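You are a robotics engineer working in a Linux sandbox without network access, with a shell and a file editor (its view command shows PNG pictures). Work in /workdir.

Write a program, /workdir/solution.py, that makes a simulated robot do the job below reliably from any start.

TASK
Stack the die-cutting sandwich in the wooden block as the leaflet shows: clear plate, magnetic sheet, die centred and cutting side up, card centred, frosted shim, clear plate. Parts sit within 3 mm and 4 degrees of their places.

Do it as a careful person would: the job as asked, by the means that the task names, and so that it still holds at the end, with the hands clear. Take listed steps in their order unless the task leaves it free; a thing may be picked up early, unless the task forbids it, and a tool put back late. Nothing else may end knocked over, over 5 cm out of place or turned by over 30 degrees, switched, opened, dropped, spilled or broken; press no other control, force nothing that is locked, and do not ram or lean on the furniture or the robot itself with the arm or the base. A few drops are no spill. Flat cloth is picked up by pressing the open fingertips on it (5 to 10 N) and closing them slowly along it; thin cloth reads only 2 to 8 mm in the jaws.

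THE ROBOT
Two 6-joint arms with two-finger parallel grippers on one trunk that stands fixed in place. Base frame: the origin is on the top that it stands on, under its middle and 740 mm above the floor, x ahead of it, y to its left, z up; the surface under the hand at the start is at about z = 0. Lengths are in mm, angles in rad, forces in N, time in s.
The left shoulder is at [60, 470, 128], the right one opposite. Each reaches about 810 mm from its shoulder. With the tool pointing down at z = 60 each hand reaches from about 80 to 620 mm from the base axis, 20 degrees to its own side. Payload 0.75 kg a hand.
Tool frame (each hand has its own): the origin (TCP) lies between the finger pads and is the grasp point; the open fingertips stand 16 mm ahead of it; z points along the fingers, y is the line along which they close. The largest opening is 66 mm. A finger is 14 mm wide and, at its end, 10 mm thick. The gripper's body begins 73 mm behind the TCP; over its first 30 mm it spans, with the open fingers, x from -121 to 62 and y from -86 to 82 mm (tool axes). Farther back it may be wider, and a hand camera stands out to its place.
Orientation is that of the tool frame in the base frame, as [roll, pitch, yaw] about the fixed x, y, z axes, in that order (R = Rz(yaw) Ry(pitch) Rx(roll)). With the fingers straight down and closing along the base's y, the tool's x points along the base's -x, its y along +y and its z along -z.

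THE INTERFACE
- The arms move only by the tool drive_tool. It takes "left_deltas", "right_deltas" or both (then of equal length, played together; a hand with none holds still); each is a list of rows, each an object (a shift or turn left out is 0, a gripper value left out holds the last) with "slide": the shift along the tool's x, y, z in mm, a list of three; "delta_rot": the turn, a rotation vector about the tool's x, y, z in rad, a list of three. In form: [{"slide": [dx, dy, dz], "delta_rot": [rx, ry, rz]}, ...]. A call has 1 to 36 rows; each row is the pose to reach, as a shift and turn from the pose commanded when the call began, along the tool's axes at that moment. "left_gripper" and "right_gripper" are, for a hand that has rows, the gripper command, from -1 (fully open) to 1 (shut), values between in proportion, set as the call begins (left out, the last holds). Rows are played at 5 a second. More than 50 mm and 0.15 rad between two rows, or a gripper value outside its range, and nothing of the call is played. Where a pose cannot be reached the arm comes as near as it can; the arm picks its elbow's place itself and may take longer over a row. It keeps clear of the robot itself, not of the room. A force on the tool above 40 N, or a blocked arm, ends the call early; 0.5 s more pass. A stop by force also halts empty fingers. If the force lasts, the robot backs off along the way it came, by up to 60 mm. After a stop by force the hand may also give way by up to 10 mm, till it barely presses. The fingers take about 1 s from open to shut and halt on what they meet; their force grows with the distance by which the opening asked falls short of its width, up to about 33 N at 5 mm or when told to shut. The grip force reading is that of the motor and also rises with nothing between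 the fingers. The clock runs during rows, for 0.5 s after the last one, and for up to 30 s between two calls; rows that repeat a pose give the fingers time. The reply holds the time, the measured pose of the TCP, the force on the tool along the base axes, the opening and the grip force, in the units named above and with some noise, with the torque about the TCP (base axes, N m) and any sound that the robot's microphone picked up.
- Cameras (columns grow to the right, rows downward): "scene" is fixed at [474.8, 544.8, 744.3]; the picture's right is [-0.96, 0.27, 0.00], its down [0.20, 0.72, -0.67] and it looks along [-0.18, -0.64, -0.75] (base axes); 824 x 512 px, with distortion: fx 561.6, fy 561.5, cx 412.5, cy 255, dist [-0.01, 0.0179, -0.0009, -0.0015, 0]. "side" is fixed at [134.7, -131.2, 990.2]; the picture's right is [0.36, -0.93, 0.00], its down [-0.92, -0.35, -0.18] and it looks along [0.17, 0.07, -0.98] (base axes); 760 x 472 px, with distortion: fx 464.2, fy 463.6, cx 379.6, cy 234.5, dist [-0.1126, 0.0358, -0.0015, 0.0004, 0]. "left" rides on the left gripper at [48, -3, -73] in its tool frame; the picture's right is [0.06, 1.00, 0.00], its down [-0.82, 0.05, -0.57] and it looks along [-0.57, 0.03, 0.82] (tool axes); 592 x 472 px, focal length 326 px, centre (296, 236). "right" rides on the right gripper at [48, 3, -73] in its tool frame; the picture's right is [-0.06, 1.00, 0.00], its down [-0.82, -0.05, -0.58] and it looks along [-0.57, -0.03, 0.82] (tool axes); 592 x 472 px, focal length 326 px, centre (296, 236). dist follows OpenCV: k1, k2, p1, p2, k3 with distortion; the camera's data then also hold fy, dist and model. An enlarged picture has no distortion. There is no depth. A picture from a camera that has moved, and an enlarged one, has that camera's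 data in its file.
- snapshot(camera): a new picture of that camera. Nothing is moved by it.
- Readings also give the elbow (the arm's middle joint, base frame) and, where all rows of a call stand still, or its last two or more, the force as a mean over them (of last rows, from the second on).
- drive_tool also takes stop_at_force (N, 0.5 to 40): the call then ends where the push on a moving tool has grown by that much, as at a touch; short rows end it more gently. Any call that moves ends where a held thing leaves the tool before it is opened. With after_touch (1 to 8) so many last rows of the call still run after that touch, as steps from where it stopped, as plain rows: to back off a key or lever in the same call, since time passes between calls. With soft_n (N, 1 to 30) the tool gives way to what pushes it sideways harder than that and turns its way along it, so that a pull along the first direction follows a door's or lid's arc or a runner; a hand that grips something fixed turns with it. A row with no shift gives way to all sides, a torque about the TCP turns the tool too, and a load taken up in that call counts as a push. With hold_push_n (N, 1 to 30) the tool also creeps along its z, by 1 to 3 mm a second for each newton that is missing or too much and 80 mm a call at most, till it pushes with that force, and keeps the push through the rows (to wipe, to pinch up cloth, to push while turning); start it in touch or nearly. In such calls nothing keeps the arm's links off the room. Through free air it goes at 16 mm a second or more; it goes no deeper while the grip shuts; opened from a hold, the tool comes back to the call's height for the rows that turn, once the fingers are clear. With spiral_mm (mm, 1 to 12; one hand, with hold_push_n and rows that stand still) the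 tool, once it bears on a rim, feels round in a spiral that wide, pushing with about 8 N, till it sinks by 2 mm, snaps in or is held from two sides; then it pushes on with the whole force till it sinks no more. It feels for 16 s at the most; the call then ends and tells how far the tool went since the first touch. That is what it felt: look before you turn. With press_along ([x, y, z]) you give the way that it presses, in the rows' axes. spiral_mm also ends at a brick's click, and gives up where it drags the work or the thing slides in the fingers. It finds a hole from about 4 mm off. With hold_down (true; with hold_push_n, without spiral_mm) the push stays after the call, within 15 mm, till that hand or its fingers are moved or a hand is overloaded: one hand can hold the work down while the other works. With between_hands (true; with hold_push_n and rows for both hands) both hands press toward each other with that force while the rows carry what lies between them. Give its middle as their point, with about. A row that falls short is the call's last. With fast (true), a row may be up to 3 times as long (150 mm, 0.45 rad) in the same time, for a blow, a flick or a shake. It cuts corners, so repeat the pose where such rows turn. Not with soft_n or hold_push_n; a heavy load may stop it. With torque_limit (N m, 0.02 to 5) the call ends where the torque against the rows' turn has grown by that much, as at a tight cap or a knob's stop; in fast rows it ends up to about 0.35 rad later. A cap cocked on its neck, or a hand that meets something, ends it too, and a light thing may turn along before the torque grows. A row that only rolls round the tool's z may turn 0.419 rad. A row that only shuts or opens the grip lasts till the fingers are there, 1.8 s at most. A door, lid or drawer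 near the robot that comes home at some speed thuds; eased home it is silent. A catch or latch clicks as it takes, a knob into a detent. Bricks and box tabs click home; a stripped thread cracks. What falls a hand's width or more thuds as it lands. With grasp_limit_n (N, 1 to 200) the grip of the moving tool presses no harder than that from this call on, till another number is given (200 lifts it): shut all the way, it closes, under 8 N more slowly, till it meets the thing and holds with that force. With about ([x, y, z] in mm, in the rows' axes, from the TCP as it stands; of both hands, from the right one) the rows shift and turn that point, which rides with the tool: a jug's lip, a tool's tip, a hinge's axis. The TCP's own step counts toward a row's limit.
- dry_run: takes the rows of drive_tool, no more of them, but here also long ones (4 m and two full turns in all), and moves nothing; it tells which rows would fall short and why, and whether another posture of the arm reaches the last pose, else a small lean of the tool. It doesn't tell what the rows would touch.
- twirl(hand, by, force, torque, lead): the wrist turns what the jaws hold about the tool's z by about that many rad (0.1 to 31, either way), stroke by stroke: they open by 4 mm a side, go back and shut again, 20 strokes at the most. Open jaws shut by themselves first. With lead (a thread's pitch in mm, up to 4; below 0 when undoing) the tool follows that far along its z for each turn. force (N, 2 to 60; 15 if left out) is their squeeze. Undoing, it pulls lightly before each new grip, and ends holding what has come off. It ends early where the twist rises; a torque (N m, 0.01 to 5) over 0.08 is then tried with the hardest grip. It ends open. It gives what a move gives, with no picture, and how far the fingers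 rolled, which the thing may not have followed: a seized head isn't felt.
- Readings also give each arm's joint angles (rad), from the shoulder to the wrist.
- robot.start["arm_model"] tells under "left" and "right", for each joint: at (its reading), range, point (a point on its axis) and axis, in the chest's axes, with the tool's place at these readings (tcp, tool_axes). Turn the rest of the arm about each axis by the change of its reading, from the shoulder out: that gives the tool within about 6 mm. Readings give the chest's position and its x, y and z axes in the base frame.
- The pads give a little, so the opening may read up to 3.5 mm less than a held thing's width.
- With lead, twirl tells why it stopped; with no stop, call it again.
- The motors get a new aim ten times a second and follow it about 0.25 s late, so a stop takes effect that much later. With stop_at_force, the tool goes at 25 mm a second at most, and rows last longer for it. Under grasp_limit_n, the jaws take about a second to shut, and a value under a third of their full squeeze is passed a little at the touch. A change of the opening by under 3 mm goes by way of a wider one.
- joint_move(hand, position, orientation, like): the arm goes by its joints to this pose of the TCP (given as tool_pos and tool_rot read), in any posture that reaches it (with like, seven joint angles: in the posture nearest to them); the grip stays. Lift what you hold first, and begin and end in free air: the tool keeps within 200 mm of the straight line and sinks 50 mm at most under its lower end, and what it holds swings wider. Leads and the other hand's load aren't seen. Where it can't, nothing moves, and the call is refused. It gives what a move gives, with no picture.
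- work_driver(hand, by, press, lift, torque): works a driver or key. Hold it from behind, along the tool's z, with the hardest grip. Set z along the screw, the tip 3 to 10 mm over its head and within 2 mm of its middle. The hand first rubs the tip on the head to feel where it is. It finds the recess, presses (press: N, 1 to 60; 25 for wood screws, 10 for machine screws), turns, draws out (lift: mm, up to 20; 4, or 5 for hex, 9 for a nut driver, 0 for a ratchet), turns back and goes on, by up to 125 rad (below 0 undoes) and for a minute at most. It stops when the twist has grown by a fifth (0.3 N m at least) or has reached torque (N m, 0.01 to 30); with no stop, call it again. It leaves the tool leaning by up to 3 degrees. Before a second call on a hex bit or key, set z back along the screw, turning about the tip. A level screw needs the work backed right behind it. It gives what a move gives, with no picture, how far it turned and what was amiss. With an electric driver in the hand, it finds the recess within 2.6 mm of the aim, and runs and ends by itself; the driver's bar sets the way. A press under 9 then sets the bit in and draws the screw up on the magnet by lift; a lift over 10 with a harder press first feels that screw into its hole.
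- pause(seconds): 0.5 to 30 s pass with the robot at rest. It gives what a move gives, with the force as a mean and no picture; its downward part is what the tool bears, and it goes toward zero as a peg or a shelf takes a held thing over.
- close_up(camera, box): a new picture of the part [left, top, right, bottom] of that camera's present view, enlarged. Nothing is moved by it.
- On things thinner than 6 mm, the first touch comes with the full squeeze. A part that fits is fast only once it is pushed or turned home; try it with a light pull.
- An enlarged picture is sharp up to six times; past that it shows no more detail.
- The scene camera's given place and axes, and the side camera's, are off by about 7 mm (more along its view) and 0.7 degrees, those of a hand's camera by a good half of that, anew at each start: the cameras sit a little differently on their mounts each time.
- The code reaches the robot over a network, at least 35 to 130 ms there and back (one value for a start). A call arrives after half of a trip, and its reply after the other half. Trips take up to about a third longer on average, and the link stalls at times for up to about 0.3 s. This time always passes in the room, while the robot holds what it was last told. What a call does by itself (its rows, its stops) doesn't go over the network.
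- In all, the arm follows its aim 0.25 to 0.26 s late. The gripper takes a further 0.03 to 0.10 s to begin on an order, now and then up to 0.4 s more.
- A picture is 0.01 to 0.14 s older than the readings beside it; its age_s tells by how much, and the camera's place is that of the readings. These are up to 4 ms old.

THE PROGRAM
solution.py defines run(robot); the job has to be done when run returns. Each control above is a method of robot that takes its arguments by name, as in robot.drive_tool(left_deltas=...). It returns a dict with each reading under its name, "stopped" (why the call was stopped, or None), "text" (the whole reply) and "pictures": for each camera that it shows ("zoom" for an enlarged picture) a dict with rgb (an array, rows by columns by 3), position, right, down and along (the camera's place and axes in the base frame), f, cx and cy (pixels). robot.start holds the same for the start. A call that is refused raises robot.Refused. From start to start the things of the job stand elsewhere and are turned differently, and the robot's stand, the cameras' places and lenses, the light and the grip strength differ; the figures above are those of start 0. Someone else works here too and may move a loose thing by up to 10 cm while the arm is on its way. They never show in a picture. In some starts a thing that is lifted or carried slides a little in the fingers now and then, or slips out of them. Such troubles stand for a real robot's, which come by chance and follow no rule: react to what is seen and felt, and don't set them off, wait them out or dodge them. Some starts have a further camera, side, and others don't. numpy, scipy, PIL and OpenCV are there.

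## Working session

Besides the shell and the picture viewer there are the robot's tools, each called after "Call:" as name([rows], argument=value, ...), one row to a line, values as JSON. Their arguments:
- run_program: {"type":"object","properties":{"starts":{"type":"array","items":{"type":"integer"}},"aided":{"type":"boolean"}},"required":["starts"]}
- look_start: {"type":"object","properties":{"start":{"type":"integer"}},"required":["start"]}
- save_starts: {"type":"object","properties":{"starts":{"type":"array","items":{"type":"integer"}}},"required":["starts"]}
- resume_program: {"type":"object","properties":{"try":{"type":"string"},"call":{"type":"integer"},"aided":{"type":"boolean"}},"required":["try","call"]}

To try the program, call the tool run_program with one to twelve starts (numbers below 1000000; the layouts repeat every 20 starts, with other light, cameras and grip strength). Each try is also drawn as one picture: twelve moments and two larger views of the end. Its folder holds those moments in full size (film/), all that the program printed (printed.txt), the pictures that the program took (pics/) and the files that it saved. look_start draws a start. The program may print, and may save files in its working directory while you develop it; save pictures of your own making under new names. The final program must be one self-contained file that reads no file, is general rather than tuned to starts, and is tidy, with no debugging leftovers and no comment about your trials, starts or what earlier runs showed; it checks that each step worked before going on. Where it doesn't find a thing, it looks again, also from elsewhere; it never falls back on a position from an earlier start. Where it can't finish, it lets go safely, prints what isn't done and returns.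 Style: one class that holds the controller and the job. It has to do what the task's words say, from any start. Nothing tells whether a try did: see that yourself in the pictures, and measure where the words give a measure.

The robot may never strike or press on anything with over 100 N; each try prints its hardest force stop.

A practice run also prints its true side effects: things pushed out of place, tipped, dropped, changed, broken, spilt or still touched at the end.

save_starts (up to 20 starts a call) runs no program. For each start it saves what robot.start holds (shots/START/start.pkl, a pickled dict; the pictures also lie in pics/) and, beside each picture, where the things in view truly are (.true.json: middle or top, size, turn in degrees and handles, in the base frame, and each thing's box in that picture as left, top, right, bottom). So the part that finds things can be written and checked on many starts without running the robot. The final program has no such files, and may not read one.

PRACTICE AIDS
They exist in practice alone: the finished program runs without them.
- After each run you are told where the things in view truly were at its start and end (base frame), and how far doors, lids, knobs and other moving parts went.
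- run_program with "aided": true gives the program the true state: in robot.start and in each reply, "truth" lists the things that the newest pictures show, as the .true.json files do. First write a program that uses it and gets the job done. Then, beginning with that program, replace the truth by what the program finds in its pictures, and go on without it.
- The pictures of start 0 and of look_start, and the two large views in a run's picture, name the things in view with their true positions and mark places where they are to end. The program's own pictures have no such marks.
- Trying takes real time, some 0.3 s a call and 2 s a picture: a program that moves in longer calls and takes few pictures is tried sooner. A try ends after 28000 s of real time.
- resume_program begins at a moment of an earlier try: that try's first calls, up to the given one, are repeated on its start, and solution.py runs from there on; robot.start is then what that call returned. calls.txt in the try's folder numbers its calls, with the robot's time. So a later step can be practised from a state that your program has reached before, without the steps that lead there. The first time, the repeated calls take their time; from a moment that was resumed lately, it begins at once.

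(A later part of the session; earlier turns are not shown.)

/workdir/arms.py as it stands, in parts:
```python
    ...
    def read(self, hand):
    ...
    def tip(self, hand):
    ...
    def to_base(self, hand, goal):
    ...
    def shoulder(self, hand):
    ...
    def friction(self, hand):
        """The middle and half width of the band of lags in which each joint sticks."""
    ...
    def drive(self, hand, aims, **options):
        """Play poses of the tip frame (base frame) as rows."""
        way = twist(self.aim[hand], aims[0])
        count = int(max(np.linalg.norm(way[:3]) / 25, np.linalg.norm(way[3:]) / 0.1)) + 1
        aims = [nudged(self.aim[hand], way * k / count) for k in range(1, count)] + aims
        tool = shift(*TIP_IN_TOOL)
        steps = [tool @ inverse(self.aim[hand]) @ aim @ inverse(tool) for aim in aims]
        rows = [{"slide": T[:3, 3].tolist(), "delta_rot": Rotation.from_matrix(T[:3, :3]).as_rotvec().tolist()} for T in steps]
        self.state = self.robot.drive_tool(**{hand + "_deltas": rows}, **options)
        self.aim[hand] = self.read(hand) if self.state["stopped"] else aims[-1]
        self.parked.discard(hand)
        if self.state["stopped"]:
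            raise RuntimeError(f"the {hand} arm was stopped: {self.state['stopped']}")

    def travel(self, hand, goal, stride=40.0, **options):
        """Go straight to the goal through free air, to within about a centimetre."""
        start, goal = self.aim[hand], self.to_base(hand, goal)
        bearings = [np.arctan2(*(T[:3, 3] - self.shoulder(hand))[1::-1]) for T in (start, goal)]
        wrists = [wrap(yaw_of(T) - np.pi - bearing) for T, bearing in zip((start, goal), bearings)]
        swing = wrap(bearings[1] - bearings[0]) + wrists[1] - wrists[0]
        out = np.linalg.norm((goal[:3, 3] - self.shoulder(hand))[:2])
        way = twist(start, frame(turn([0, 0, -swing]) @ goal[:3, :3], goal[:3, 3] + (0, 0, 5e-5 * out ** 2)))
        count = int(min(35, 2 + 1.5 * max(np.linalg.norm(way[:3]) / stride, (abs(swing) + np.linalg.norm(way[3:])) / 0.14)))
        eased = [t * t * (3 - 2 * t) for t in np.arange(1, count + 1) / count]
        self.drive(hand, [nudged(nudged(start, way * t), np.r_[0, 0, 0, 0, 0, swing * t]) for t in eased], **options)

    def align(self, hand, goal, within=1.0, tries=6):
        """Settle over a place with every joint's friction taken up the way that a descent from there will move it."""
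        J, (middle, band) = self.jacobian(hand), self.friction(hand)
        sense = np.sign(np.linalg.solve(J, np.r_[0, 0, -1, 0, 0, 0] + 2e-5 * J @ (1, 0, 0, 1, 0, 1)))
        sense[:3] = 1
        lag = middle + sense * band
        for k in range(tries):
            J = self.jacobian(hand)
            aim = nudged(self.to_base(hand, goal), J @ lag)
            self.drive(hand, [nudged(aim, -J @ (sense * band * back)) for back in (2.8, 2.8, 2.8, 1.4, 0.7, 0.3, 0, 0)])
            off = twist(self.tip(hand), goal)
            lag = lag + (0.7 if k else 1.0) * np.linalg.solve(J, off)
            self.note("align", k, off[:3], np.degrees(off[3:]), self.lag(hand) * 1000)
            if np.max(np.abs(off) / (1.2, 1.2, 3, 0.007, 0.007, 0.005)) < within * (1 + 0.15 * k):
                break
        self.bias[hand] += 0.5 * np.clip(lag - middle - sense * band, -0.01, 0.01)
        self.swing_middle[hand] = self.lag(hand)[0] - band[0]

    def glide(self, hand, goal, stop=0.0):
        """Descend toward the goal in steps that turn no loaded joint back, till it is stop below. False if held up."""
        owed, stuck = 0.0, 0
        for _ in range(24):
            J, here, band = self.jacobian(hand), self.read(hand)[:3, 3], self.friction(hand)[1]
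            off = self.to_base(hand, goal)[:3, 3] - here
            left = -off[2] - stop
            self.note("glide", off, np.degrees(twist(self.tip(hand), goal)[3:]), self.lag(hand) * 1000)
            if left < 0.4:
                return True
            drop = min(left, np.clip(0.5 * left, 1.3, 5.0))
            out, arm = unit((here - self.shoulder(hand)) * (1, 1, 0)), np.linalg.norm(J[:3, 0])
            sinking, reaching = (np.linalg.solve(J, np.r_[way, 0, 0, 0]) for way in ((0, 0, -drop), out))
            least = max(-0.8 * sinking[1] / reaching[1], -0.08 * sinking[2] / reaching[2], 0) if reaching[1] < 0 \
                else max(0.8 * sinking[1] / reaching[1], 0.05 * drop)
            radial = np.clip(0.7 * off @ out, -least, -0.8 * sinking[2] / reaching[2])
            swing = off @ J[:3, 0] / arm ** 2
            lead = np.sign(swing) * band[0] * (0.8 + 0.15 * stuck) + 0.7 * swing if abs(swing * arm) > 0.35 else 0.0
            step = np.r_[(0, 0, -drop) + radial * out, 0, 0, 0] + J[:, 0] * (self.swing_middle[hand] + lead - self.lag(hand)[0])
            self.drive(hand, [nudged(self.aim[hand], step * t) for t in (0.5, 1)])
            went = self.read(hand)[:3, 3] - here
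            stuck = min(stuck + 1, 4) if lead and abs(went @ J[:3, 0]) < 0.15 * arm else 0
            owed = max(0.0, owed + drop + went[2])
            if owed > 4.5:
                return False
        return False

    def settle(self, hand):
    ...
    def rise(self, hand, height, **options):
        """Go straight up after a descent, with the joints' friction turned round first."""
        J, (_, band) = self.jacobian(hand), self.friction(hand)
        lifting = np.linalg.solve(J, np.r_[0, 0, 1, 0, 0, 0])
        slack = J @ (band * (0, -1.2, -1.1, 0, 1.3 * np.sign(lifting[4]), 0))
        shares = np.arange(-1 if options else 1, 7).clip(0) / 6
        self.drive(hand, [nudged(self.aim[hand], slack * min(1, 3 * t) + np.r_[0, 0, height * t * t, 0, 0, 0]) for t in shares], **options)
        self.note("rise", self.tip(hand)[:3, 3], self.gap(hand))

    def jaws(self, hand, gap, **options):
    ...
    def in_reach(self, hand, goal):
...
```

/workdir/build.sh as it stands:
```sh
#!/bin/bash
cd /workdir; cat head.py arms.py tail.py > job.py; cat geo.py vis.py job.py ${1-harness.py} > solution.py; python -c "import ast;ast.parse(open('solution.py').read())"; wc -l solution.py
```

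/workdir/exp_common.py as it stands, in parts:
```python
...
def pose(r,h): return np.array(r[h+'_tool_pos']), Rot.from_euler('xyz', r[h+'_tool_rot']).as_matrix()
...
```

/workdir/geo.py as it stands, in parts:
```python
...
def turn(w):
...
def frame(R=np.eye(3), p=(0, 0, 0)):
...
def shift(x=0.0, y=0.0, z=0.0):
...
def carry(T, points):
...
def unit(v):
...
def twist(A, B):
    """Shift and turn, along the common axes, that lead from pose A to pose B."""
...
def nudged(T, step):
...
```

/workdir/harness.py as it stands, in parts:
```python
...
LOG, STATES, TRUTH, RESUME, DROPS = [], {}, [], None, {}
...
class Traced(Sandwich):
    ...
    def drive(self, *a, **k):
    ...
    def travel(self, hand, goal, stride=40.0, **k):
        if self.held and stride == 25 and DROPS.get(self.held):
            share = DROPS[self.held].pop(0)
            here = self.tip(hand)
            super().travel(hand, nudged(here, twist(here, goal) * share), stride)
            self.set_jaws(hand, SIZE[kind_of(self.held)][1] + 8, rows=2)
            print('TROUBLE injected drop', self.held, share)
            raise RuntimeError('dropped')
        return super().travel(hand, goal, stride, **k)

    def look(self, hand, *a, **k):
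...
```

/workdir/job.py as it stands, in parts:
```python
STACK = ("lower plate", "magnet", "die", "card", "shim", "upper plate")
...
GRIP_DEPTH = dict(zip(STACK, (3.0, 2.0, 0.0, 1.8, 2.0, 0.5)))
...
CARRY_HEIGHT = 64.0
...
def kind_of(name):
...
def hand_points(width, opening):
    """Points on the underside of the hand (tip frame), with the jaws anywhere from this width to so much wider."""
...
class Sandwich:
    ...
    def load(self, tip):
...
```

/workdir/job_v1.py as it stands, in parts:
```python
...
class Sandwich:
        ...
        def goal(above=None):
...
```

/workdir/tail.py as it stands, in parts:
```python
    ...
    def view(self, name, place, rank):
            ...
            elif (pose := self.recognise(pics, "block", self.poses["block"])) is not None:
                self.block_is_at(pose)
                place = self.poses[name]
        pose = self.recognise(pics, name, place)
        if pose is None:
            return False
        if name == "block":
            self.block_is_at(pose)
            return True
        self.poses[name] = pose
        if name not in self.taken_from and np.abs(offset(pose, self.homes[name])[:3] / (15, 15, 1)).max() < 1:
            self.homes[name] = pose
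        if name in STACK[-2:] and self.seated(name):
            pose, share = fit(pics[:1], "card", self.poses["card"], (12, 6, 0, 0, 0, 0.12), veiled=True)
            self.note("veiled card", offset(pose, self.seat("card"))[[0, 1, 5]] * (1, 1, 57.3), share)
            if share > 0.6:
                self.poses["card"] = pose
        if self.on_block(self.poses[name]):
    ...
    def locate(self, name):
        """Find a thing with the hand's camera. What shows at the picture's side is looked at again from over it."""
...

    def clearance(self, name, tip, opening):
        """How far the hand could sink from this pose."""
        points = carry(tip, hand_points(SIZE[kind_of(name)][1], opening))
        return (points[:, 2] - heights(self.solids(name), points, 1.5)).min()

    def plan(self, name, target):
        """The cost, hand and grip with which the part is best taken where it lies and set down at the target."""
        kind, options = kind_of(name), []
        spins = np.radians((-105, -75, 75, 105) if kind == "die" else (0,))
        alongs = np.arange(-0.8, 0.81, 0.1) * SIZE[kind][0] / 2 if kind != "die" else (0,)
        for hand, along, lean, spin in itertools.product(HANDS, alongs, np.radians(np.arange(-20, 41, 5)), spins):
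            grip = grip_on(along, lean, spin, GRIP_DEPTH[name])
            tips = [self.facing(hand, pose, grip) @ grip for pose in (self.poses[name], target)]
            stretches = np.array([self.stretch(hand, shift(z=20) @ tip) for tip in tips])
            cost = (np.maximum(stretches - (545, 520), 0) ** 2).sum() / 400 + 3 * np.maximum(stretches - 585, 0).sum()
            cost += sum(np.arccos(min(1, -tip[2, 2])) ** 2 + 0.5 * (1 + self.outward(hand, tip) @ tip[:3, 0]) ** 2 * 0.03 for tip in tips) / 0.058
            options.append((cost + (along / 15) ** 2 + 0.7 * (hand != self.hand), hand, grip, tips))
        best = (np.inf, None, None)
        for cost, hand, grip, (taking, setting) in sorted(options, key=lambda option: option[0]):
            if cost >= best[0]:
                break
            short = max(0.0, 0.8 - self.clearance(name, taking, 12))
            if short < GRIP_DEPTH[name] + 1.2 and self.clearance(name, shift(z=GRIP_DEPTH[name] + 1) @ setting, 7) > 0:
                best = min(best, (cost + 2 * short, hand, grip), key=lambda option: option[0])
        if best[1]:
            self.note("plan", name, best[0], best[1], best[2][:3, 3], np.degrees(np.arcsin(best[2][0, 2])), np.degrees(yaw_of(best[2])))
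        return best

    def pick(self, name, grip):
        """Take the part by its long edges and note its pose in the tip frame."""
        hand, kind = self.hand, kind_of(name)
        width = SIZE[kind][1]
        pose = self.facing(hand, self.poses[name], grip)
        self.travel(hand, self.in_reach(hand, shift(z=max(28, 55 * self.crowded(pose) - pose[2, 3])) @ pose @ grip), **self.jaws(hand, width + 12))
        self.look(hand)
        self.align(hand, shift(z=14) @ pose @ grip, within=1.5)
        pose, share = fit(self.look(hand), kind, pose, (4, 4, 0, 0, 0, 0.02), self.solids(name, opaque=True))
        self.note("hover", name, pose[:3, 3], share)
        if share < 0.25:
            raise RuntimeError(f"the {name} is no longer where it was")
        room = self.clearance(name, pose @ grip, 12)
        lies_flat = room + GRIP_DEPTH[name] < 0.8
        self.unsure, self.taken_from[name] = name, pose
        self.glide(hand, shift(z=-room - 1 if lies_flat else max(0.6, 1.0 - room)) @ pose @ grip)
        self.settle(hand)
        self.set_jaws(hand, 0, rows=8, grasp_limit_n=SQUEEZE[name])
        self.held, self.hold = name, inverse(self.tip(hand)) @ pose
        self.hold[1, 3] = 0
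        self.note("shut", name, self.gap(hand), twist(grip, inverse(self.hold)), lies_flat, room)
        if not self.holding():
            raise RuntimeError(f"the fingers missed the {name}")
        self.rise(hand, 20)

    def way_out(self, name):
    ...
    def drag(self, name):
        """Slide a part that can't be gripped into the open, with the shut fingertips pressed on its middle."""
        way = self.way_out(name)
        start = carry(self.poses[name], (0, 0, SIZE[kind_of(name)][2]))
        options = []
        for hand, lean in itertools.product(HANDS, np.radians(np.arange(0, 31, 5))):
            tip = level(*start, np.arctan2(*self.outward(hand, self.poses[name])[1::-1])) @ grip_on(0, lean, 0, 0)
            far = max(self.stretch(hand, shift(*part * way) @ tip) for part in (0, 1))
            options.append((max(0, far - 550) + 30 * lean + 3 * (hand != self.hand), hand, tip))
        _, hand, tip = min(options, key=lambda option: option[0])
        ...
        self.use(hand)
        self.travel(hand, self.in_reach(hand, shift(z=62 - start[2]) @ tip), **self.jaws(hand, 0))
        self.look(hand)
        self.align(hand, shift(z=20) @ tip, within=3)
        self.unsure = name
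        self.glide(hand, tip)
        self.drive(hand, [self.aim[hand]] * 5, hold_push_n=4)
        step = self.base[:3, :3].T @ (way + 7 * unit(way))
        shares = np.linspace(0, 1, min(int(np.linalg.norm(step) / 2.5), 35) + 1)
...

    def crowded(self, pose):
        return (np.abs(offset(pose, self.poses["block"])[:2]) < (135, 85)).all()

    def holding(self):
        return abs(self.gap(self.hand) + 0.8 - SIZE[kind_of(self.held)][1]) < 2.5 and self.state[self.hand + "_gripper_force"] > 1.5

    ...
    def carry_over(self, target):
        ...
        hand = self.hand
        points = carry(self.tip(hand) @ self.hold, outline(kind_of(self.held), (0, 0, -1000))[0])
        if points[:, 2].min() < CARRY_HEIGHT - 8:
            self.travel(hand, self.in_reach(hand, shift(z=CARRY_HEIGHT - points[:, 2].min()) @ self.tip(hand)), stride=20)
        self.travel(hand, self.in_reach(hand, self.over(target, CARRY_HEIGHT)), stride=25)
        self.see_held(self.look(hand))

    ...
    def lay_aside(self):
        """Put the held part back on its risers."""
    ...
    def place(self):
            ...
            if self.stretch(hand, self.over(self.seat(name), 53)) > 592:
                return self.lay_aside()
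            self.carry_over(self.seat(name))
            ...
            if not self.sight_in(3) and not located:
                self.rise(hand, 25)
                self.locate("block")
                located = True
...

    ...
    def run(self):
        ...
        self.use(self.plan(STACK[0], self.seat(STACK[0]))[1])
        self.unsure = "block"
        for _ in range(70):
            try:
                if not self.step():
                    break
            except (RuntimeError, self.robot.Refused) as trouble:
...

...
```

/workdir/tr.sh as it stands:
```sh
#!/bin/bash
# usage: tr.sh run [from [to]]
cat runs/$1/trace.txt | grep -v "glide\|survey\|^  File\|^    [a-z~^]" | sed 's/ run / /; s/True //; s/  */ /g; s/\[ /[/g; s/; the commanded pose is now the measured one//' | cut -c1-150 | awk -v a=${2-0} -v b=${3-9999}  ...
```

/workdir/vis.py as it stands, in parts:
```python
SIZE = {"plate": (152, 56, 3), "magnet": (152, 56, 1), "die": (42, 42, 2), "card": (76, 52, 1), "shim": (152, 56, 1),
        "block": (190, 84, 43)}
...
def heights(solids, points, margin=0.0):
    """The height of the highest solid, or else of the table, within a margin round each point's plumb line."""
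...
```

```bash
cd /workdir; ./tr.sh 026_start7 | grep -v "look #\|>>\|align\|hover" | head -70
```

```text
214 recognise card [26.34 -21.11 -0.31] [-0.91 -0.77 80.99] 0.9
214 DRAG card right [-14.24 -88.87 0. ]
241 crept [-4.62 1.64 -9.55]
242 recognise card [15.79 -90.91 0.03] [0.35 0.69 81.5 ] 0.9
242 plan card 6.31 right [-7.6 0. -1.37] 5.0 180.0
 !! 20 drive_tool stopped in row 9 (right hand): the force on the tool passed its limit at 41 N (the readings are from after the stop) []
TROUBLE the right arm was stopped: stopped in row 9 (right hand): the force on the tool passed its limit at 41 N (the readings are from after the stop
250 recognise card [15.74 -90.97 0. ] [0. 0. 81.39] 1.0
250 plan card 5.73 right [-7.6 0. -1.37] 5.0 180.0
 !! 27 drive_tool stopped in row 6 (right hand): the force on the tool passed its limit at 42 N (the readings are from after the stop) []
TROUBLE the right arm was stopped: stopped in row 6 (right hand): the force on the tool passed its limit at 42 N (the readings are from after the stop
261 recognise card [15.73 -90.97 0. ] [0. 0. 81.42] 1.0
261 plan card 5.73 right [-7.6 0. -1.37] 5.0 180.0
286 settle [14.88 -99.93 0.36]
289 jaws [14.34 -97.37 0.35]
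289 shut card 51.5 [0.87 -0.08 1.72 0. 0. 0.01] -1.8
291 rise [12.5 -98.02 16.36] 51.5
291 slid? [1.04 -0.13 -1.44 -0.16 5.92 0.27] 0.71 0.25
291 held [1.04 -0.13 -1.44 -0.16 5.92 0.27] 0.71 51.5
293 slid? [2.3 -0.13 -2.47 -0.27 9.7 -0.78] 1.0 0.0
293 held [2.3 -0.13 -2.47 -0.27 9.7 -0.78] 1.0 51.6
308 rise [6.13 -182.21 18.35] 59.2
309 recognise card [9.24 -169.66 0. ] [0. 0. -89.77] 1.0
309 plan card 5.8 right [-11.4 0. -1.8] 0.0 180.0
324 settle [9.72 -180.87 1.11]
327 jaws [4.71 -179.91 0.41]
327 shut card 51.7 [1.19 -0.07 2.2 0. -0.01 0.01] -1.8
329 rise [6.04 -182.42 14.44] 51.2
329 held [0.42 -0.11 -0.03 -0. -0.19 0.21] 0.87 51.2
330 held [0.02 0.01 -0.07 0. -0.1 0.03] 0.81 51.2
340 rise [7.27 -183.02 21.08] 59.3
342 recognise card [10.92 -167.6 0. ] [0. 0. -89.58] 1.0
342 plan card 5.8 right [-11.4 0. -1.8] 0.0 180.0
351 settle [11.16 -178.63 8.01]
358 jaws [11.94 -180.29 2.42]
358 shut card 0.0 [-1.3 -0.02 4.22 0. -0.01 0. ] -1.8
TROUBLE the fingers missed the card
360 recognise card [10.91 -167.6 0. ] [0. 0. -89.77] 1.0
360 plan card 5.8 right [-11.4 0. -1.8] 0.0 180.0
369 settle [11.12 -178.67 7.67]
376 jaws [10.09 -179.58 4.58]
376 shut card 0.1 [-0.58 -0.03 6.38 0. -0. 0. ] -1.8
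TROUBLE the fingers missed the card
379 recognise card [10.96 -167.62 0. ] [0. 0. -89.83] 1.0
```

```bash
cd /workdir; awk '{ if ($1+0>0) t=$1+0; if (t>=214 && t<=290 || t>=340 && t<=360) print }' runs/026_start7/trace.txt | grep -v ">>\|plan\|recog\|TROUBLE\|!!" | sed 's/  */ /g; s/\[ /[/g' | cut -c1-150; python - <<'E'
import pickle,numpy as np
np.set_printoptions(precision=1,suppress=True)
S=pickle.load(open('/workdir/runs/026_start7/states.pkl','rb'))
for k in sorted(S):
    if 10<k<30: s=S[k]['state']; print(k,s['time_s'],s['right_tool_pos'],S[k]['aim']['right'][:3,3],s['right_force'],s['right_finger_gap'],np.array(s['right_joint angles']))
E
```

```text
214 look #0 c2 locate view True [-0.7 0.29 0.01] [-1.2 -1.47 0.31] tip [13.28 -19.78 104.03] gap 66.3
214 DRAG card right [-14.24 -88.87 0. ]
218 look #1 c4 experiment drag True [-1.08 0.86 -0.42] [-1.12 -1.41 0.33] tip [20.64 -14.47 79.23] gap 39.6
221 align 0 [3.53 -7.89 -11.4 ] [-1.57 0.58 -0.23] [-6.27 3.7 10.48 -4.12 -0.25 -9.56]
223 align 1 [0.29 0.31 -1.36] [-0.48 0.08 -0.02] [-5.25 10.4 3.4 -6.94 8.09 -6.76]
223 glide [0.28 0.31 -21.36] [-0.48 0.08 -0.02] [-5.25 10.4 3.4 -6.94 8.09 -6.76]
224 glide [0.7 0.39 -15.67] [-0.2 -0. -0.07] [-11.88 7.99 5.29 -5.79 3.64 -7.34]
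225 glide [-0.01 -0.54 -11.07] [-0.3 0.05 -0.07] [-15.32 7.79 7.05 -5.79 4.08 -6.81]
226 glide [-0.4 -0.91 -5.97] [-0.2 -0. -0.07] [-10.39 3.52 14.38 -5.77 -1.01 -6.57]
227 glide [0.3 -0.21 -3.07] [-0.2 -0. -0.07] [-11.39 4.66 12.72 -5.8 -0.46 -7.13]
228 glide [-0.2 0.29 -1.37] [-0.2 -0. -0.07] [-14.34 5.19 11.21 -5.79 0.48 -5.76]
230 glide [0. 0.19 -0.17] [-0.2 -0. -0.07] [-11.18 5.78 10.5 -5.84 0.61 -6.15]
241 crept [-4.62 1.64 -9.55]
242 look #2 c17 locate view True [0.83 -0.09 0.1 ] [-1.32 -1.2 0.87] tip [8.4 -114.69 67. ] gap 65.9
245 look #3 c19 experiment pick True [-0.44 -0.15 -0.68] [-1.27 -0.95 0.94] tip [10.07 -93.07 57.09] gap 65.9
250 look #4 c23 locate view True [0.66 -0.01 -0.06] [-1.35 -1.19 0.7 ] tip [16.57 -96.33 85.28] gap 65.9
253 look #5 c25 experiment pick True [-0.12 0.07 -0.57] [-1.22 -1.02 0.95] tip [13.25 -96.56 57.82] gap 65.9
256 align 0 [-11.74 -7.24 -29.72] [-3.37 2.08 0.71] [14.15 44.41 30.16 -3.68 -6.73 -5.65]
261 look #6 c30 locate view True [0.61 -0.1 -0.14] [-1.4 -1.24 0.57] tip [16.69 -96.75 84.91] gap 65.8
264 look #7 c32 experiment pick True [-0.13 0.06 -0.37] [-1.18 -1.07 0.97] tip [12.94 -96.12 57.13] gap 65.8
267 align 0 [-12. -7.66 -30.03] [-3.56 1.9 0.41] [16.77 43.71 31.93 -10.47 -7.33 5.31]
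269 align 1 [3.03 4.41 12.57] [1.56 -0.29 0.07] [12.35 32.09 12.86 7.15 -1.16 -6.3 ]
271 align 2 [6.67 3.29 11.87] [1.47 -0.97 -0.49] [4.76 9.01 13.84 0.78 -2.03 -1.48]
274 align 3 [3.5 2.36 5.79] [0.74 -0.4 -0.25] [2.69 6.64 8.7 1.6 0.05 -2.48]
276 align 4 [0.96 1.87 1.81] [0.17 -0.31 -0.2 ] [6.1 8.54 5.45 -3.19 -0.1 5.46]
276 look #8 c38 experiment pick True [-1.03 0.36 -0.33] [-1.29 -0.98 1.19] tip [12.73 -100.05 10.85] gap 66.1
276 hover card [15.8 -90.77 0. ] 1.0
276 glide [1.89 1.81 -11.42] [0.28 -0.4 -0.42] [6.1 8.54 5.45 -3.19 -0.1 5.46]
278 glide [1.85 1.55 -5.43] [0.42 -0.59 -0.2 ] [-4.56 7.08 4.1 -4.67 -1.05 2.96]
279 glide [0.35 1.45 -2.43] [0.42 -0.59 -0.03] [-3.1 5.85 4.97 -4.73 -0.69 2.95]
280 glide [-0.11 1.81 -1.03] [0.63 -0.39 -0.18] [4.7 5.91 4.8 1.17 -1.68 1.35]
281 glide [-0.13 1.83 -0.93] [0.7 -0.34 -0.29] [6.09 7.79 5.51 2.83 -4.81 1.64]
282 glide [-0.13 1.83 -0.93] [0.7 -0.34 -0.29] [7.51 9.93 5.7 2.95 -7.14 1.45]
283 glide [-0.16 1.83 -0.93] [0.71 -0.23 -0.28] [7.44 12.52 5.19 5.39 -8.29 -1.01]
284 glide [-0.16 1.73 -0.93] [0.71 -0.23 -0.39] [9.16 14.37 5.85 5.35 -10.9 0.82]
286 settle [14.88 -99.93 0.36]
289 jaws [14.34 -97.37 0.35]
289 shut card 51.5 [0.87 -0.08 1.72 0. 0. 0.01] True -1.8
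340 rise [7.27 -183.02 21.08] 59.3
342 look #16 c87 locate view True [1.97 -0.95 0.07] [-1.48 -1.09 0.99] tip [9.74 -175.87 73.35] gap 65.7
345 look #17 c89 experiment pick True [1.16 -0.43 -0.13] [-1.42 -0.94 1.25] tip [10.56 -173.81 36.96] gap 65.7
347 align 0 [-0.03 -0.62 0.7 ] [0.04 -0.06 -0.01] [3.07 4.52 6.88 -2.22 2.87 -1. ]
347 look #18 c91 experiment pick True [0.95 -0.57 -0.01] [-1.31 -0.96 1.4 ] tip [10.83 -178.52 11.63] gap 65.7
347 hover card [10.95 -167.6 0. ] 1.0
347 glide [0.2 -0.47 -12.63] [-0.07 -0.05 -0.25] [3.07 4.52 6.88 -2.22 2.87 -1. ]
349 glide [0.16 -0.3 -9.22] [-0.18 0.06 -0.36] [-7.6 9.23 6.51 -1.68 1.28 0.67]
351 settle [11.16 -178.63 8.01]
358 jaws [11.94 -180.29 2.42]
358 shut card 0.0 [-1.3 -0.02 4.22 0. -0.01 0. ] True -1.8
360 look #19 c98 locate view True [1.98 -0.8 0.01] [-1.48 -1.06 0.93] tip [12.42 -173.63 74.49] gap 66.0
11 228.4 [284.3, -18.1, 27.5] [288.1 -28.    5.7] [1.1, 1.3, 1.6] 0.0 [ 1.1  0.6  0.   1.3  0.   1.2 -0. ]
12 229.5 [284.1, -18.0, 26.3] [286.5 -27.1   4.4] [0.0, 1.1, 1.9] 0.0 [ 1.1  0.6  0.   1.3  0.   1.2 -0. ]
13 231.1 [284.7, -17.2, 26.1] [286.5 -27.1   4.4] [0.3, 0.6, 9.4] 0.0 [ 1.1  0.6  0.   1.3  0.   1.2 -0. ]
14 238.9 [269.2, -107.4, 26.4] [ 273.7 -123.3    4.4] [1.9, 6.5, 6.1] 0.0 [ 1.   0.4  0.   1.8  0.   1.  -0.1]
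15 240.6 [267.5, -118.5, 72.8] [ 273.7 -123.3   64.4] [-0.8, 0.6, -3.2] 0.0 [ 1.   0.3  0.   1.7  0.   1.2 -0.1]
16 242.2 [266.0, -110.4, 91.9] [ 270.1 -112.3   93. ] [0.0, -0.3, -2.4] 65.9 [ 1.   0.3  0.   1.7  0.   1.2 -0.4]
18 245.2 [268.0, -90.5, 83.0] [270.8 -96.8  71.8] [1.1, 1.1, 2.3] 65.9 [ 1.   0.3  0.   1.7  0.1  1.1 -0.4]
20 247.8 [274.1, -86.4, 68.1] [273.9 -86.6  51.8] [-1.0, -1.4, 2.9] 65.9 [ 1.   0.3  0.   1.8  0.1  1.  -0.5]
21 249.2 [275.9, -86.5, 113.9] [278.6 -85.1 107.2] [-0.5, 0.3, -3.3] 65.9 [ 1.   0.2  0.   1.7  0.1  1.1 -0.5]
22 250.5 [273.5, -92.2, 110.4] [272.6 -92.2  94.1] [-2.9, -5.8, -1.4] 65.9 [ 1.   0.3  0.   1.6  0.   1.3 -0.4]
24 253.4 [270.9, -93.7, 83.6] [270.9 -97.   71.9] [3.6, 6.0, -1.0] 65.9 [ 1.   0.3  0.   1.7  0.1  1.1 -0.4]
26 256.1 [283.2, -89.2, 68.2] [271.9 -97.2  23.5] [-1.2, -7.3, 25.2] 65.2 [ 1.   0.3  0.   1.8  0.1  1.  -0.4]
27 257.8 [283.3, -89.3, 68.7] [283.4 -89.5  52.4] [1.8, 0.5, 4.9] 65.8 [ 1.   0.3  0.   1.8  0.1  1.  -0.4]
28 259.3 [284.9, -89.0, 114.3] [288.2 -88.1 107.9] [0.9, 0.4, -3.1] 65.8 [ 1.   0.2  0.   1.7  0.1  1.1 -0.4]
29 260.9 [273.7, -92.5, 110.1] [272.3 -92.5  94. ] [-3.1, -5.8, -0.7] 65.8 [ 1.   0.3  0.   1.6  0.   1.3 -0.4]
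```

```bash
cd /workdir; python - <<'E'
a=open('arms.py').read()
a=a.replace('''        self.aim[hand] = self.read(hand) if self.state["stopped"] else aims[-1]
        self.parked.discard(hand)
        if self.state["stopped"]:
''','''        self.aim[hand] = aims[-1]
        self.parked.discard(hand)
        if self.state["stopped"]:
            self.aim[hand] = self.read(hand)
            self.bias[hand] -= self.friction(hand)[0]  # a stopped arm is held where it is, sag included
''')
a=a.replace('''        out = np.linalg.norm((goal[:3, 3] - self.shoulder(hand))[:2])
        way = twist(start, frame(turn([0, 0, -swing]) @ goal[:3, :3], goal[:3, 3] + (0, 0, 5e-5 * out ** 2)))
''','''        out = np.linalg.norm((goal[:3, 3] - self.shoulder(hand))[:2])
        sag = out * (5e-5 * out - self.bias[hand][1])
        way = twist(start, frame(turn([0, 0, -swing]) @ goal[:3, :3], goal[:3, 3] + (0, 0, sag)))
''')
a=a.replace('''            off = twist(self.tip(hand), goal)
            lag =''','''            off = twist(self.tip(hand), goal)
            if off[2] < -22:
                raise RuntimeError(f"something is in the {hand} hand's way")
            lag =''')
a=a.replace('''            if owed > 4.5:
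                return False
        return False
''','''            if owed > (4.5 if left < 2 else 9):
                return
''').replace('''                return True
            drop''','''                return
            drop''').replace("till it is stop below. False if held up.","till it is stop below or the hand is held up.")
a=a.replace('''        shares = np.arange(-1 if options else 1, 7).clip(0) / 6
        self.drive(hand, [nudged(self.aim[hand], slack * min(1, 3 * t) + np.r_[0, 0, height * t * t, 0, 0, 0]) for t in shares], **options)
''','''        here = self.tip(hand)
        way = twist(self.read(hand), self.to_base(hand, self.in_reach(hand, shift(z=height) @ here)))
        count = int(5 + height / 12)
        shares = np.arange(-1 if options else 1, count + 1).clip(0) / count
        self.drive(hand, [nudged(self.aim[hand], slack * min(1, count * t / 2) + way * t * t) for t in shares], **options)
''')
open('arms.py','w').write(a)
t=open('tail.py').read()
t=t.replace('''    def clearance(self, name, tip, opening):
        """How far the hand could sink from this pose."""
        points = carry(tip, hand_points(SIZE[kind_of(name)][1], opening))
        return (points[:, 2] - heights(self.solids(name), points, 1.5)).min()
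''','''    def clearance(self, name, tip, opening, margin=4.0):
        """How far the hand could sink from this pose, keeping a margin to what stands higher than the fingertips."""
        points, solids = carry(tip, hand_points(SIZE[kind_of(name)][1], opening)), self.solids(name)
        under, beside = heights(solids, points, 1.5), heights(solids, points, margin)
        return (points[:, 2] - np.where(beside > tip[2, 3] + 5, beside, under)).min()

    def hover(self, name, tip, gap):
        """Come to rest over a pose of the tip, higher than whatever stands near it."""
        hand, height = self.hand, max(14, 7 - self.clearance(name, tip, 12, margin=14))
        self.travel(hand, self.in_reach(hand, shift(z=max(height + 14, 58 - tip[2, 3])) @ tip), **self.jaws(hand, gap))
        self.look(hand)
        self.align(hand, shift(z=height) @ tip, within=1.5)
''')
t=t.replace('''        self.travel(hand, self.in_reach(hand, shift(z=max(28, 55 * self.crowded(pose) - pose[2, 3])) @ pose @ grip), **self.jaws(hand, width + 12))
        self.look(hand)
        self.align(hand, shift(z=14) @ pose @ grip, within=1.5)
''','''        self.hover(name, pose @ grip, width + 12)
''')
t=t.replace('''        self.travel(hand, self.in_reach(hand, shift(z=62 - start[2]) @ tip), **self.jaws(hand, 0))
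        self.look(hand)
        self.align(hand, shift(z=20) @ tip, within=3)
''','''        self.hover(name, tip, 0)
''')
t=t.replace('(way + 7 * unit(way))','(1.15 * way + 7 * unit(way))')
a=t.index('    def crowded'); b=t.index('    def holding')
t=t[:a]+t[b:]
t=t.replace('''            raise RuntimeError(f"the fingers missed the {name}")
        self.rise(hand, 20)
''','''            raise RuntimeError(f"the fingers missed the {name}")
''')
t=t.replace('''        if points[:, 2].min() < CARRY_HEIGHT - 8:
            self.travel(hand, self.in_reach(hand, shift(z=CARRY_HEIGHT - points[:, 2].min()) @ self.tip(hand)), stride=20)
''','''        if points[:, 2].min() < CARRY_HEIGHT - 6:
            self.rise(hand, CARRY_HEIGHT - points[:, 2].min())
''')
t=t.replace('''                self.rise(hand, 25)
                self.locate("block")''','''                self.rise(hand, 20)
                self.locate("block")''').replace('''            self.rise(hand, 25)
        self.lay_aside()''','''        self.lay_aside()''')
t=t.replace('''            short = max(0.0, 0.8 - self.clearance(name, taking, 12))
            if short < GRIP_DEPTH[name] + 1.2 and self.clearance(name, shift(z=GRIP_DEPTH[name] + 1) @ setting, 7) > 0:
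                best = min(best, (cost + 2 * short, hand, grip), key=lambda option: option[0])
''','''            room = self.clearance(name, taking, 12) + GRIP_DEPTH[name]
            if room > -0.6 and self.clearance(name, shift(z=GRIP_DEPTH[name] + 1) @ setting, 7) > 0:
                askew = (grip[0, 3] / 10) ** 2 + (np.hypot(*grip[:2, 2]) / 0.04) ** 2
                best = min(best, (cost + min(askew, 20) * (room < 1.5), hand, grip), key=lambda option: option[0])
''')
open('tail.py','w').write(t)
E
cat > e5.py <<'E'


def experiment(x):
    x.bias[x.hand] -= x.friction(x.hand)[0]
    x.finish()
E
python - <<'E'
t=open('/workdir/tail.py').read()
t=t.replace('''        self.unsure = "block"
        for _ in range(70):''','''        self.unsure = "block"
        self.finish()

    def finish(self):
        for _ in range(90):''')
open('/workdir/tail.py','w').write(t)
E
cat harness.py > h2.py; cat >> h2.py <<'E'

_plain = run
def run(robot):
    import random
    r = random.Random(int(robot.start['left_tool_pos'][0] * 10))
    for name in STACK:
        DROPS[name] = [round(r.uniform(0.25, 0.9), 2)]
    _plain(robot)
E
./build.sh h2.py
```

```text
1321 solution.py
```

Call:
run_program(starts=[10,2,3], aided=true)

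```text
start 10: the program ran to its end; ended at 920 s after 432 calls; force stops 0; side effects: none; picture: runs/027_start10/film.png
truly, at the start (base frame, mm): lay-up block middle [225.0, 70.0, 31.0], turned -90.0 degrees; narrow cutting plate middle [195.0, 280.0, 19.0], turned -90.0 degrees; narrow magnetic sheet middle [325.0, -140.0, 18.0], turned -90.0 degrees; snowflake die middle [345.0, 130.0, 18.0], turned -90.0 degrees; card panel middle [345.0, 25.0, 18.0], turned -90.0 degrees; narrow frosted shim middle [325.0, 280.0, 18.0], turned -90.0 degrees; narrow cutting plate middle [195.0, -140.0, 19.0], turned -90.0 degrees; green project board middle [270.0, 70.0, 9.0], turned -90.0 degrees; sandwich leaflet middle [544.0, 53.0, 133.0], turned -89.0 degrees
truly, at the end (base frame, mm): lay-up block middle [225.0, 70.0, 31.0], turned -90.0 degrees; narrow cutting plate middle [195.0, 280.0, 19.0], turned -90.0 degrees; narrow magnetic sheet middle [224.0, 70.0, 39.0], turned -90.0 degrees; snowflake die middle [223.0, 71.0, 40.0], turned -90.0 degrees; card panel middle [225.0, 70.0, 42.0], turned -90.0 degrees; narrow frosted shim middle [250.0, 323.0, 10.0], turned -74.0 degrees; narrow cutting plate middle [224.0, 70.0, 37.0], turned -90.0 degrees

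TROUBLE the fingers missed the card
TROUBLE injected drop shim 0.44
TROUBLE dropped
   !! 314 drive_tool stopped in row 6 (left hand): the held thing left the tool; the commanded pose is now the measured one []
TROUBLE the left arm was stopped: stopped in row 6 (left hand): the held thing left the tool; the commanded pose is now the measured one
TROUBLE the shim isn't to be found
TROUBLE the shim isn't to be found
TROUBLE the shim is no longer where it was
TROUBLE the shim isn't to be found
TROUBLE the shim isn't to be found
TROUBLE the shim isn't to be found
not done: ['shim', 'upper plate']

start 2: the program ran to its end; ended at 672 s after 384 calls; force stops 0; side effects: none; picture: runs/027_start2/film.png
truly, at the start (base frame, mm): lay-up block middle [181.0, -30.0, 31.0], turned 87.0 degrees; narrow cutting plate middle [140.0, 190.0, 19.0], turned -89.0 degrees; narrow magnetic sheet middle [274.0, -229.0, 18.0], turned -89.0 degrees; snowflake die middle [292.0, 41.0, 18.0], turned -89.0 degrees; card panel middle [293.0, -64.0, 18.0], turned -89.0 degrees; narrow frosted shim middle [270.0, 191.0, 18.0], turned -89.0 degrees; narrow cutting plate middle [144.0, -230.0, 19.0], turned -89.0 degrees
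truly, at the end (base frame, mm): lay-up block middle [179.0, -29.0, 31.0], turned 86.0 degrees; narrow cutting plate middle [140.0, 190.0, 19.0], turned -89.0 degrees; narrow magnetic sheet middle [105.0, -39.0, 24.0], turned 176.0 degrees; snowflake die middle [118.0, -7.0, 10.0], turned -153.0 degrees; card panel middle [232.0, -136.0, 10.0], turned -102.0 degrees; narrow frosted shim middle [270.0, 191.0, 18.0], turned -89.0 degrees; narrow cutting plate middle [180.0, -29.0, 37.0], turned -94.0 degrees
; the commanded pose is now the measured one []
TROUBLE the right arm was stopped: stopped in row 4 (right hand): the held thing left the tool; the commanded pose is now the measured one
   !! 334 drive_tool stopped in row 7 (right hand): the held thing left the tool; the commanded pose is now the measured one []
TROUBLE the right arm was stopped: stopped in row 7 (right hand): the held thing left the tool; the commanded pose is now the measured one
TROUBLE the card isn't to be found
TROUBLE the card isn't to be found
TROUBLE the card isn't to be found
not done: ['card', 'shim', 'upper plate']

start 3: the program ran to its end; ended at 775 s after 251 calls; force stops 0; side effects: none; picture: runs/027_start3/film.png
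truly, at the start (base frame, mm): lay-up block middle [175.0, 16.0, 31.0], turned 93.0 degrees; narrow cutting plate middle [174.0, 249.0, 19.0], turned -88.0 degrees; narrow magnetic sheet middle [320.0, -165.0, 18.0], turned -88.0 degrees; snowflake die middle [330.0, 105.0, 18.0], turned -88.0 degrees; card panel middle [334.0, 1.0, 18.0], turned -88.0 degrees; narrow frosted shim middle [304.0, 255.0, 18.0], turned -88.0 degrees; narrow cutting plate middle [191.0, -170.0, 19.0], turned -88.0 degrees; sandwich leaflet middle [537.0, 70.0, 133.0], turned -90.0 degrees; green project board middle [257.0, 43.0, 9.0], turned -88.0 degrees
truly, at the end (base frame, mm): lay-up block middle [171.0, 15.0, 31.0], turned 91.0 degrees; narrow cutting plate middle [174.0, 249.0, 19.0], turned -88.0 degrees; narrow magnetic sheet middle [224.0, -59.0, 33.0], turned -87.0 degrees; snowflake die middle [330.0, 105.0, 18.0], turned -88.0 degrees; card panel middle [334.0, 0.0, 18.0], turned -88.0 degrees; narrow frosted shim middle [304.0, 254.0, 18.0], turned -88.0 degrees; narrow cutting plate middle [172.0, 15.0, 37.0], turned -89.0 degrees
TROUBLE injected drop lower plate 0.78
TROUBLE dropped
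TROUBLE injected drop magnet 0.65
TROUBLE dropped
TROUBLE the magnet isn't to be found
TROUBLE the magnet isn't to be found
TROUBLE the magnet isn't to be found
TROUBLE the magnet isn't to be found
TROUBLE the magnet isn't to be found
TROUBLE the magnet isn't to be found
TROUBLE the magnet isn't to be found
TROUBLE the magnet isn't to be found
TROUBLE the magnet isn't to be found
TROUBLE the magnet isn't to be found
TROUBLE the magnet isn't to be found
not done: ['magnet', 'die', 'card', 'shim', 'upper plate']
```

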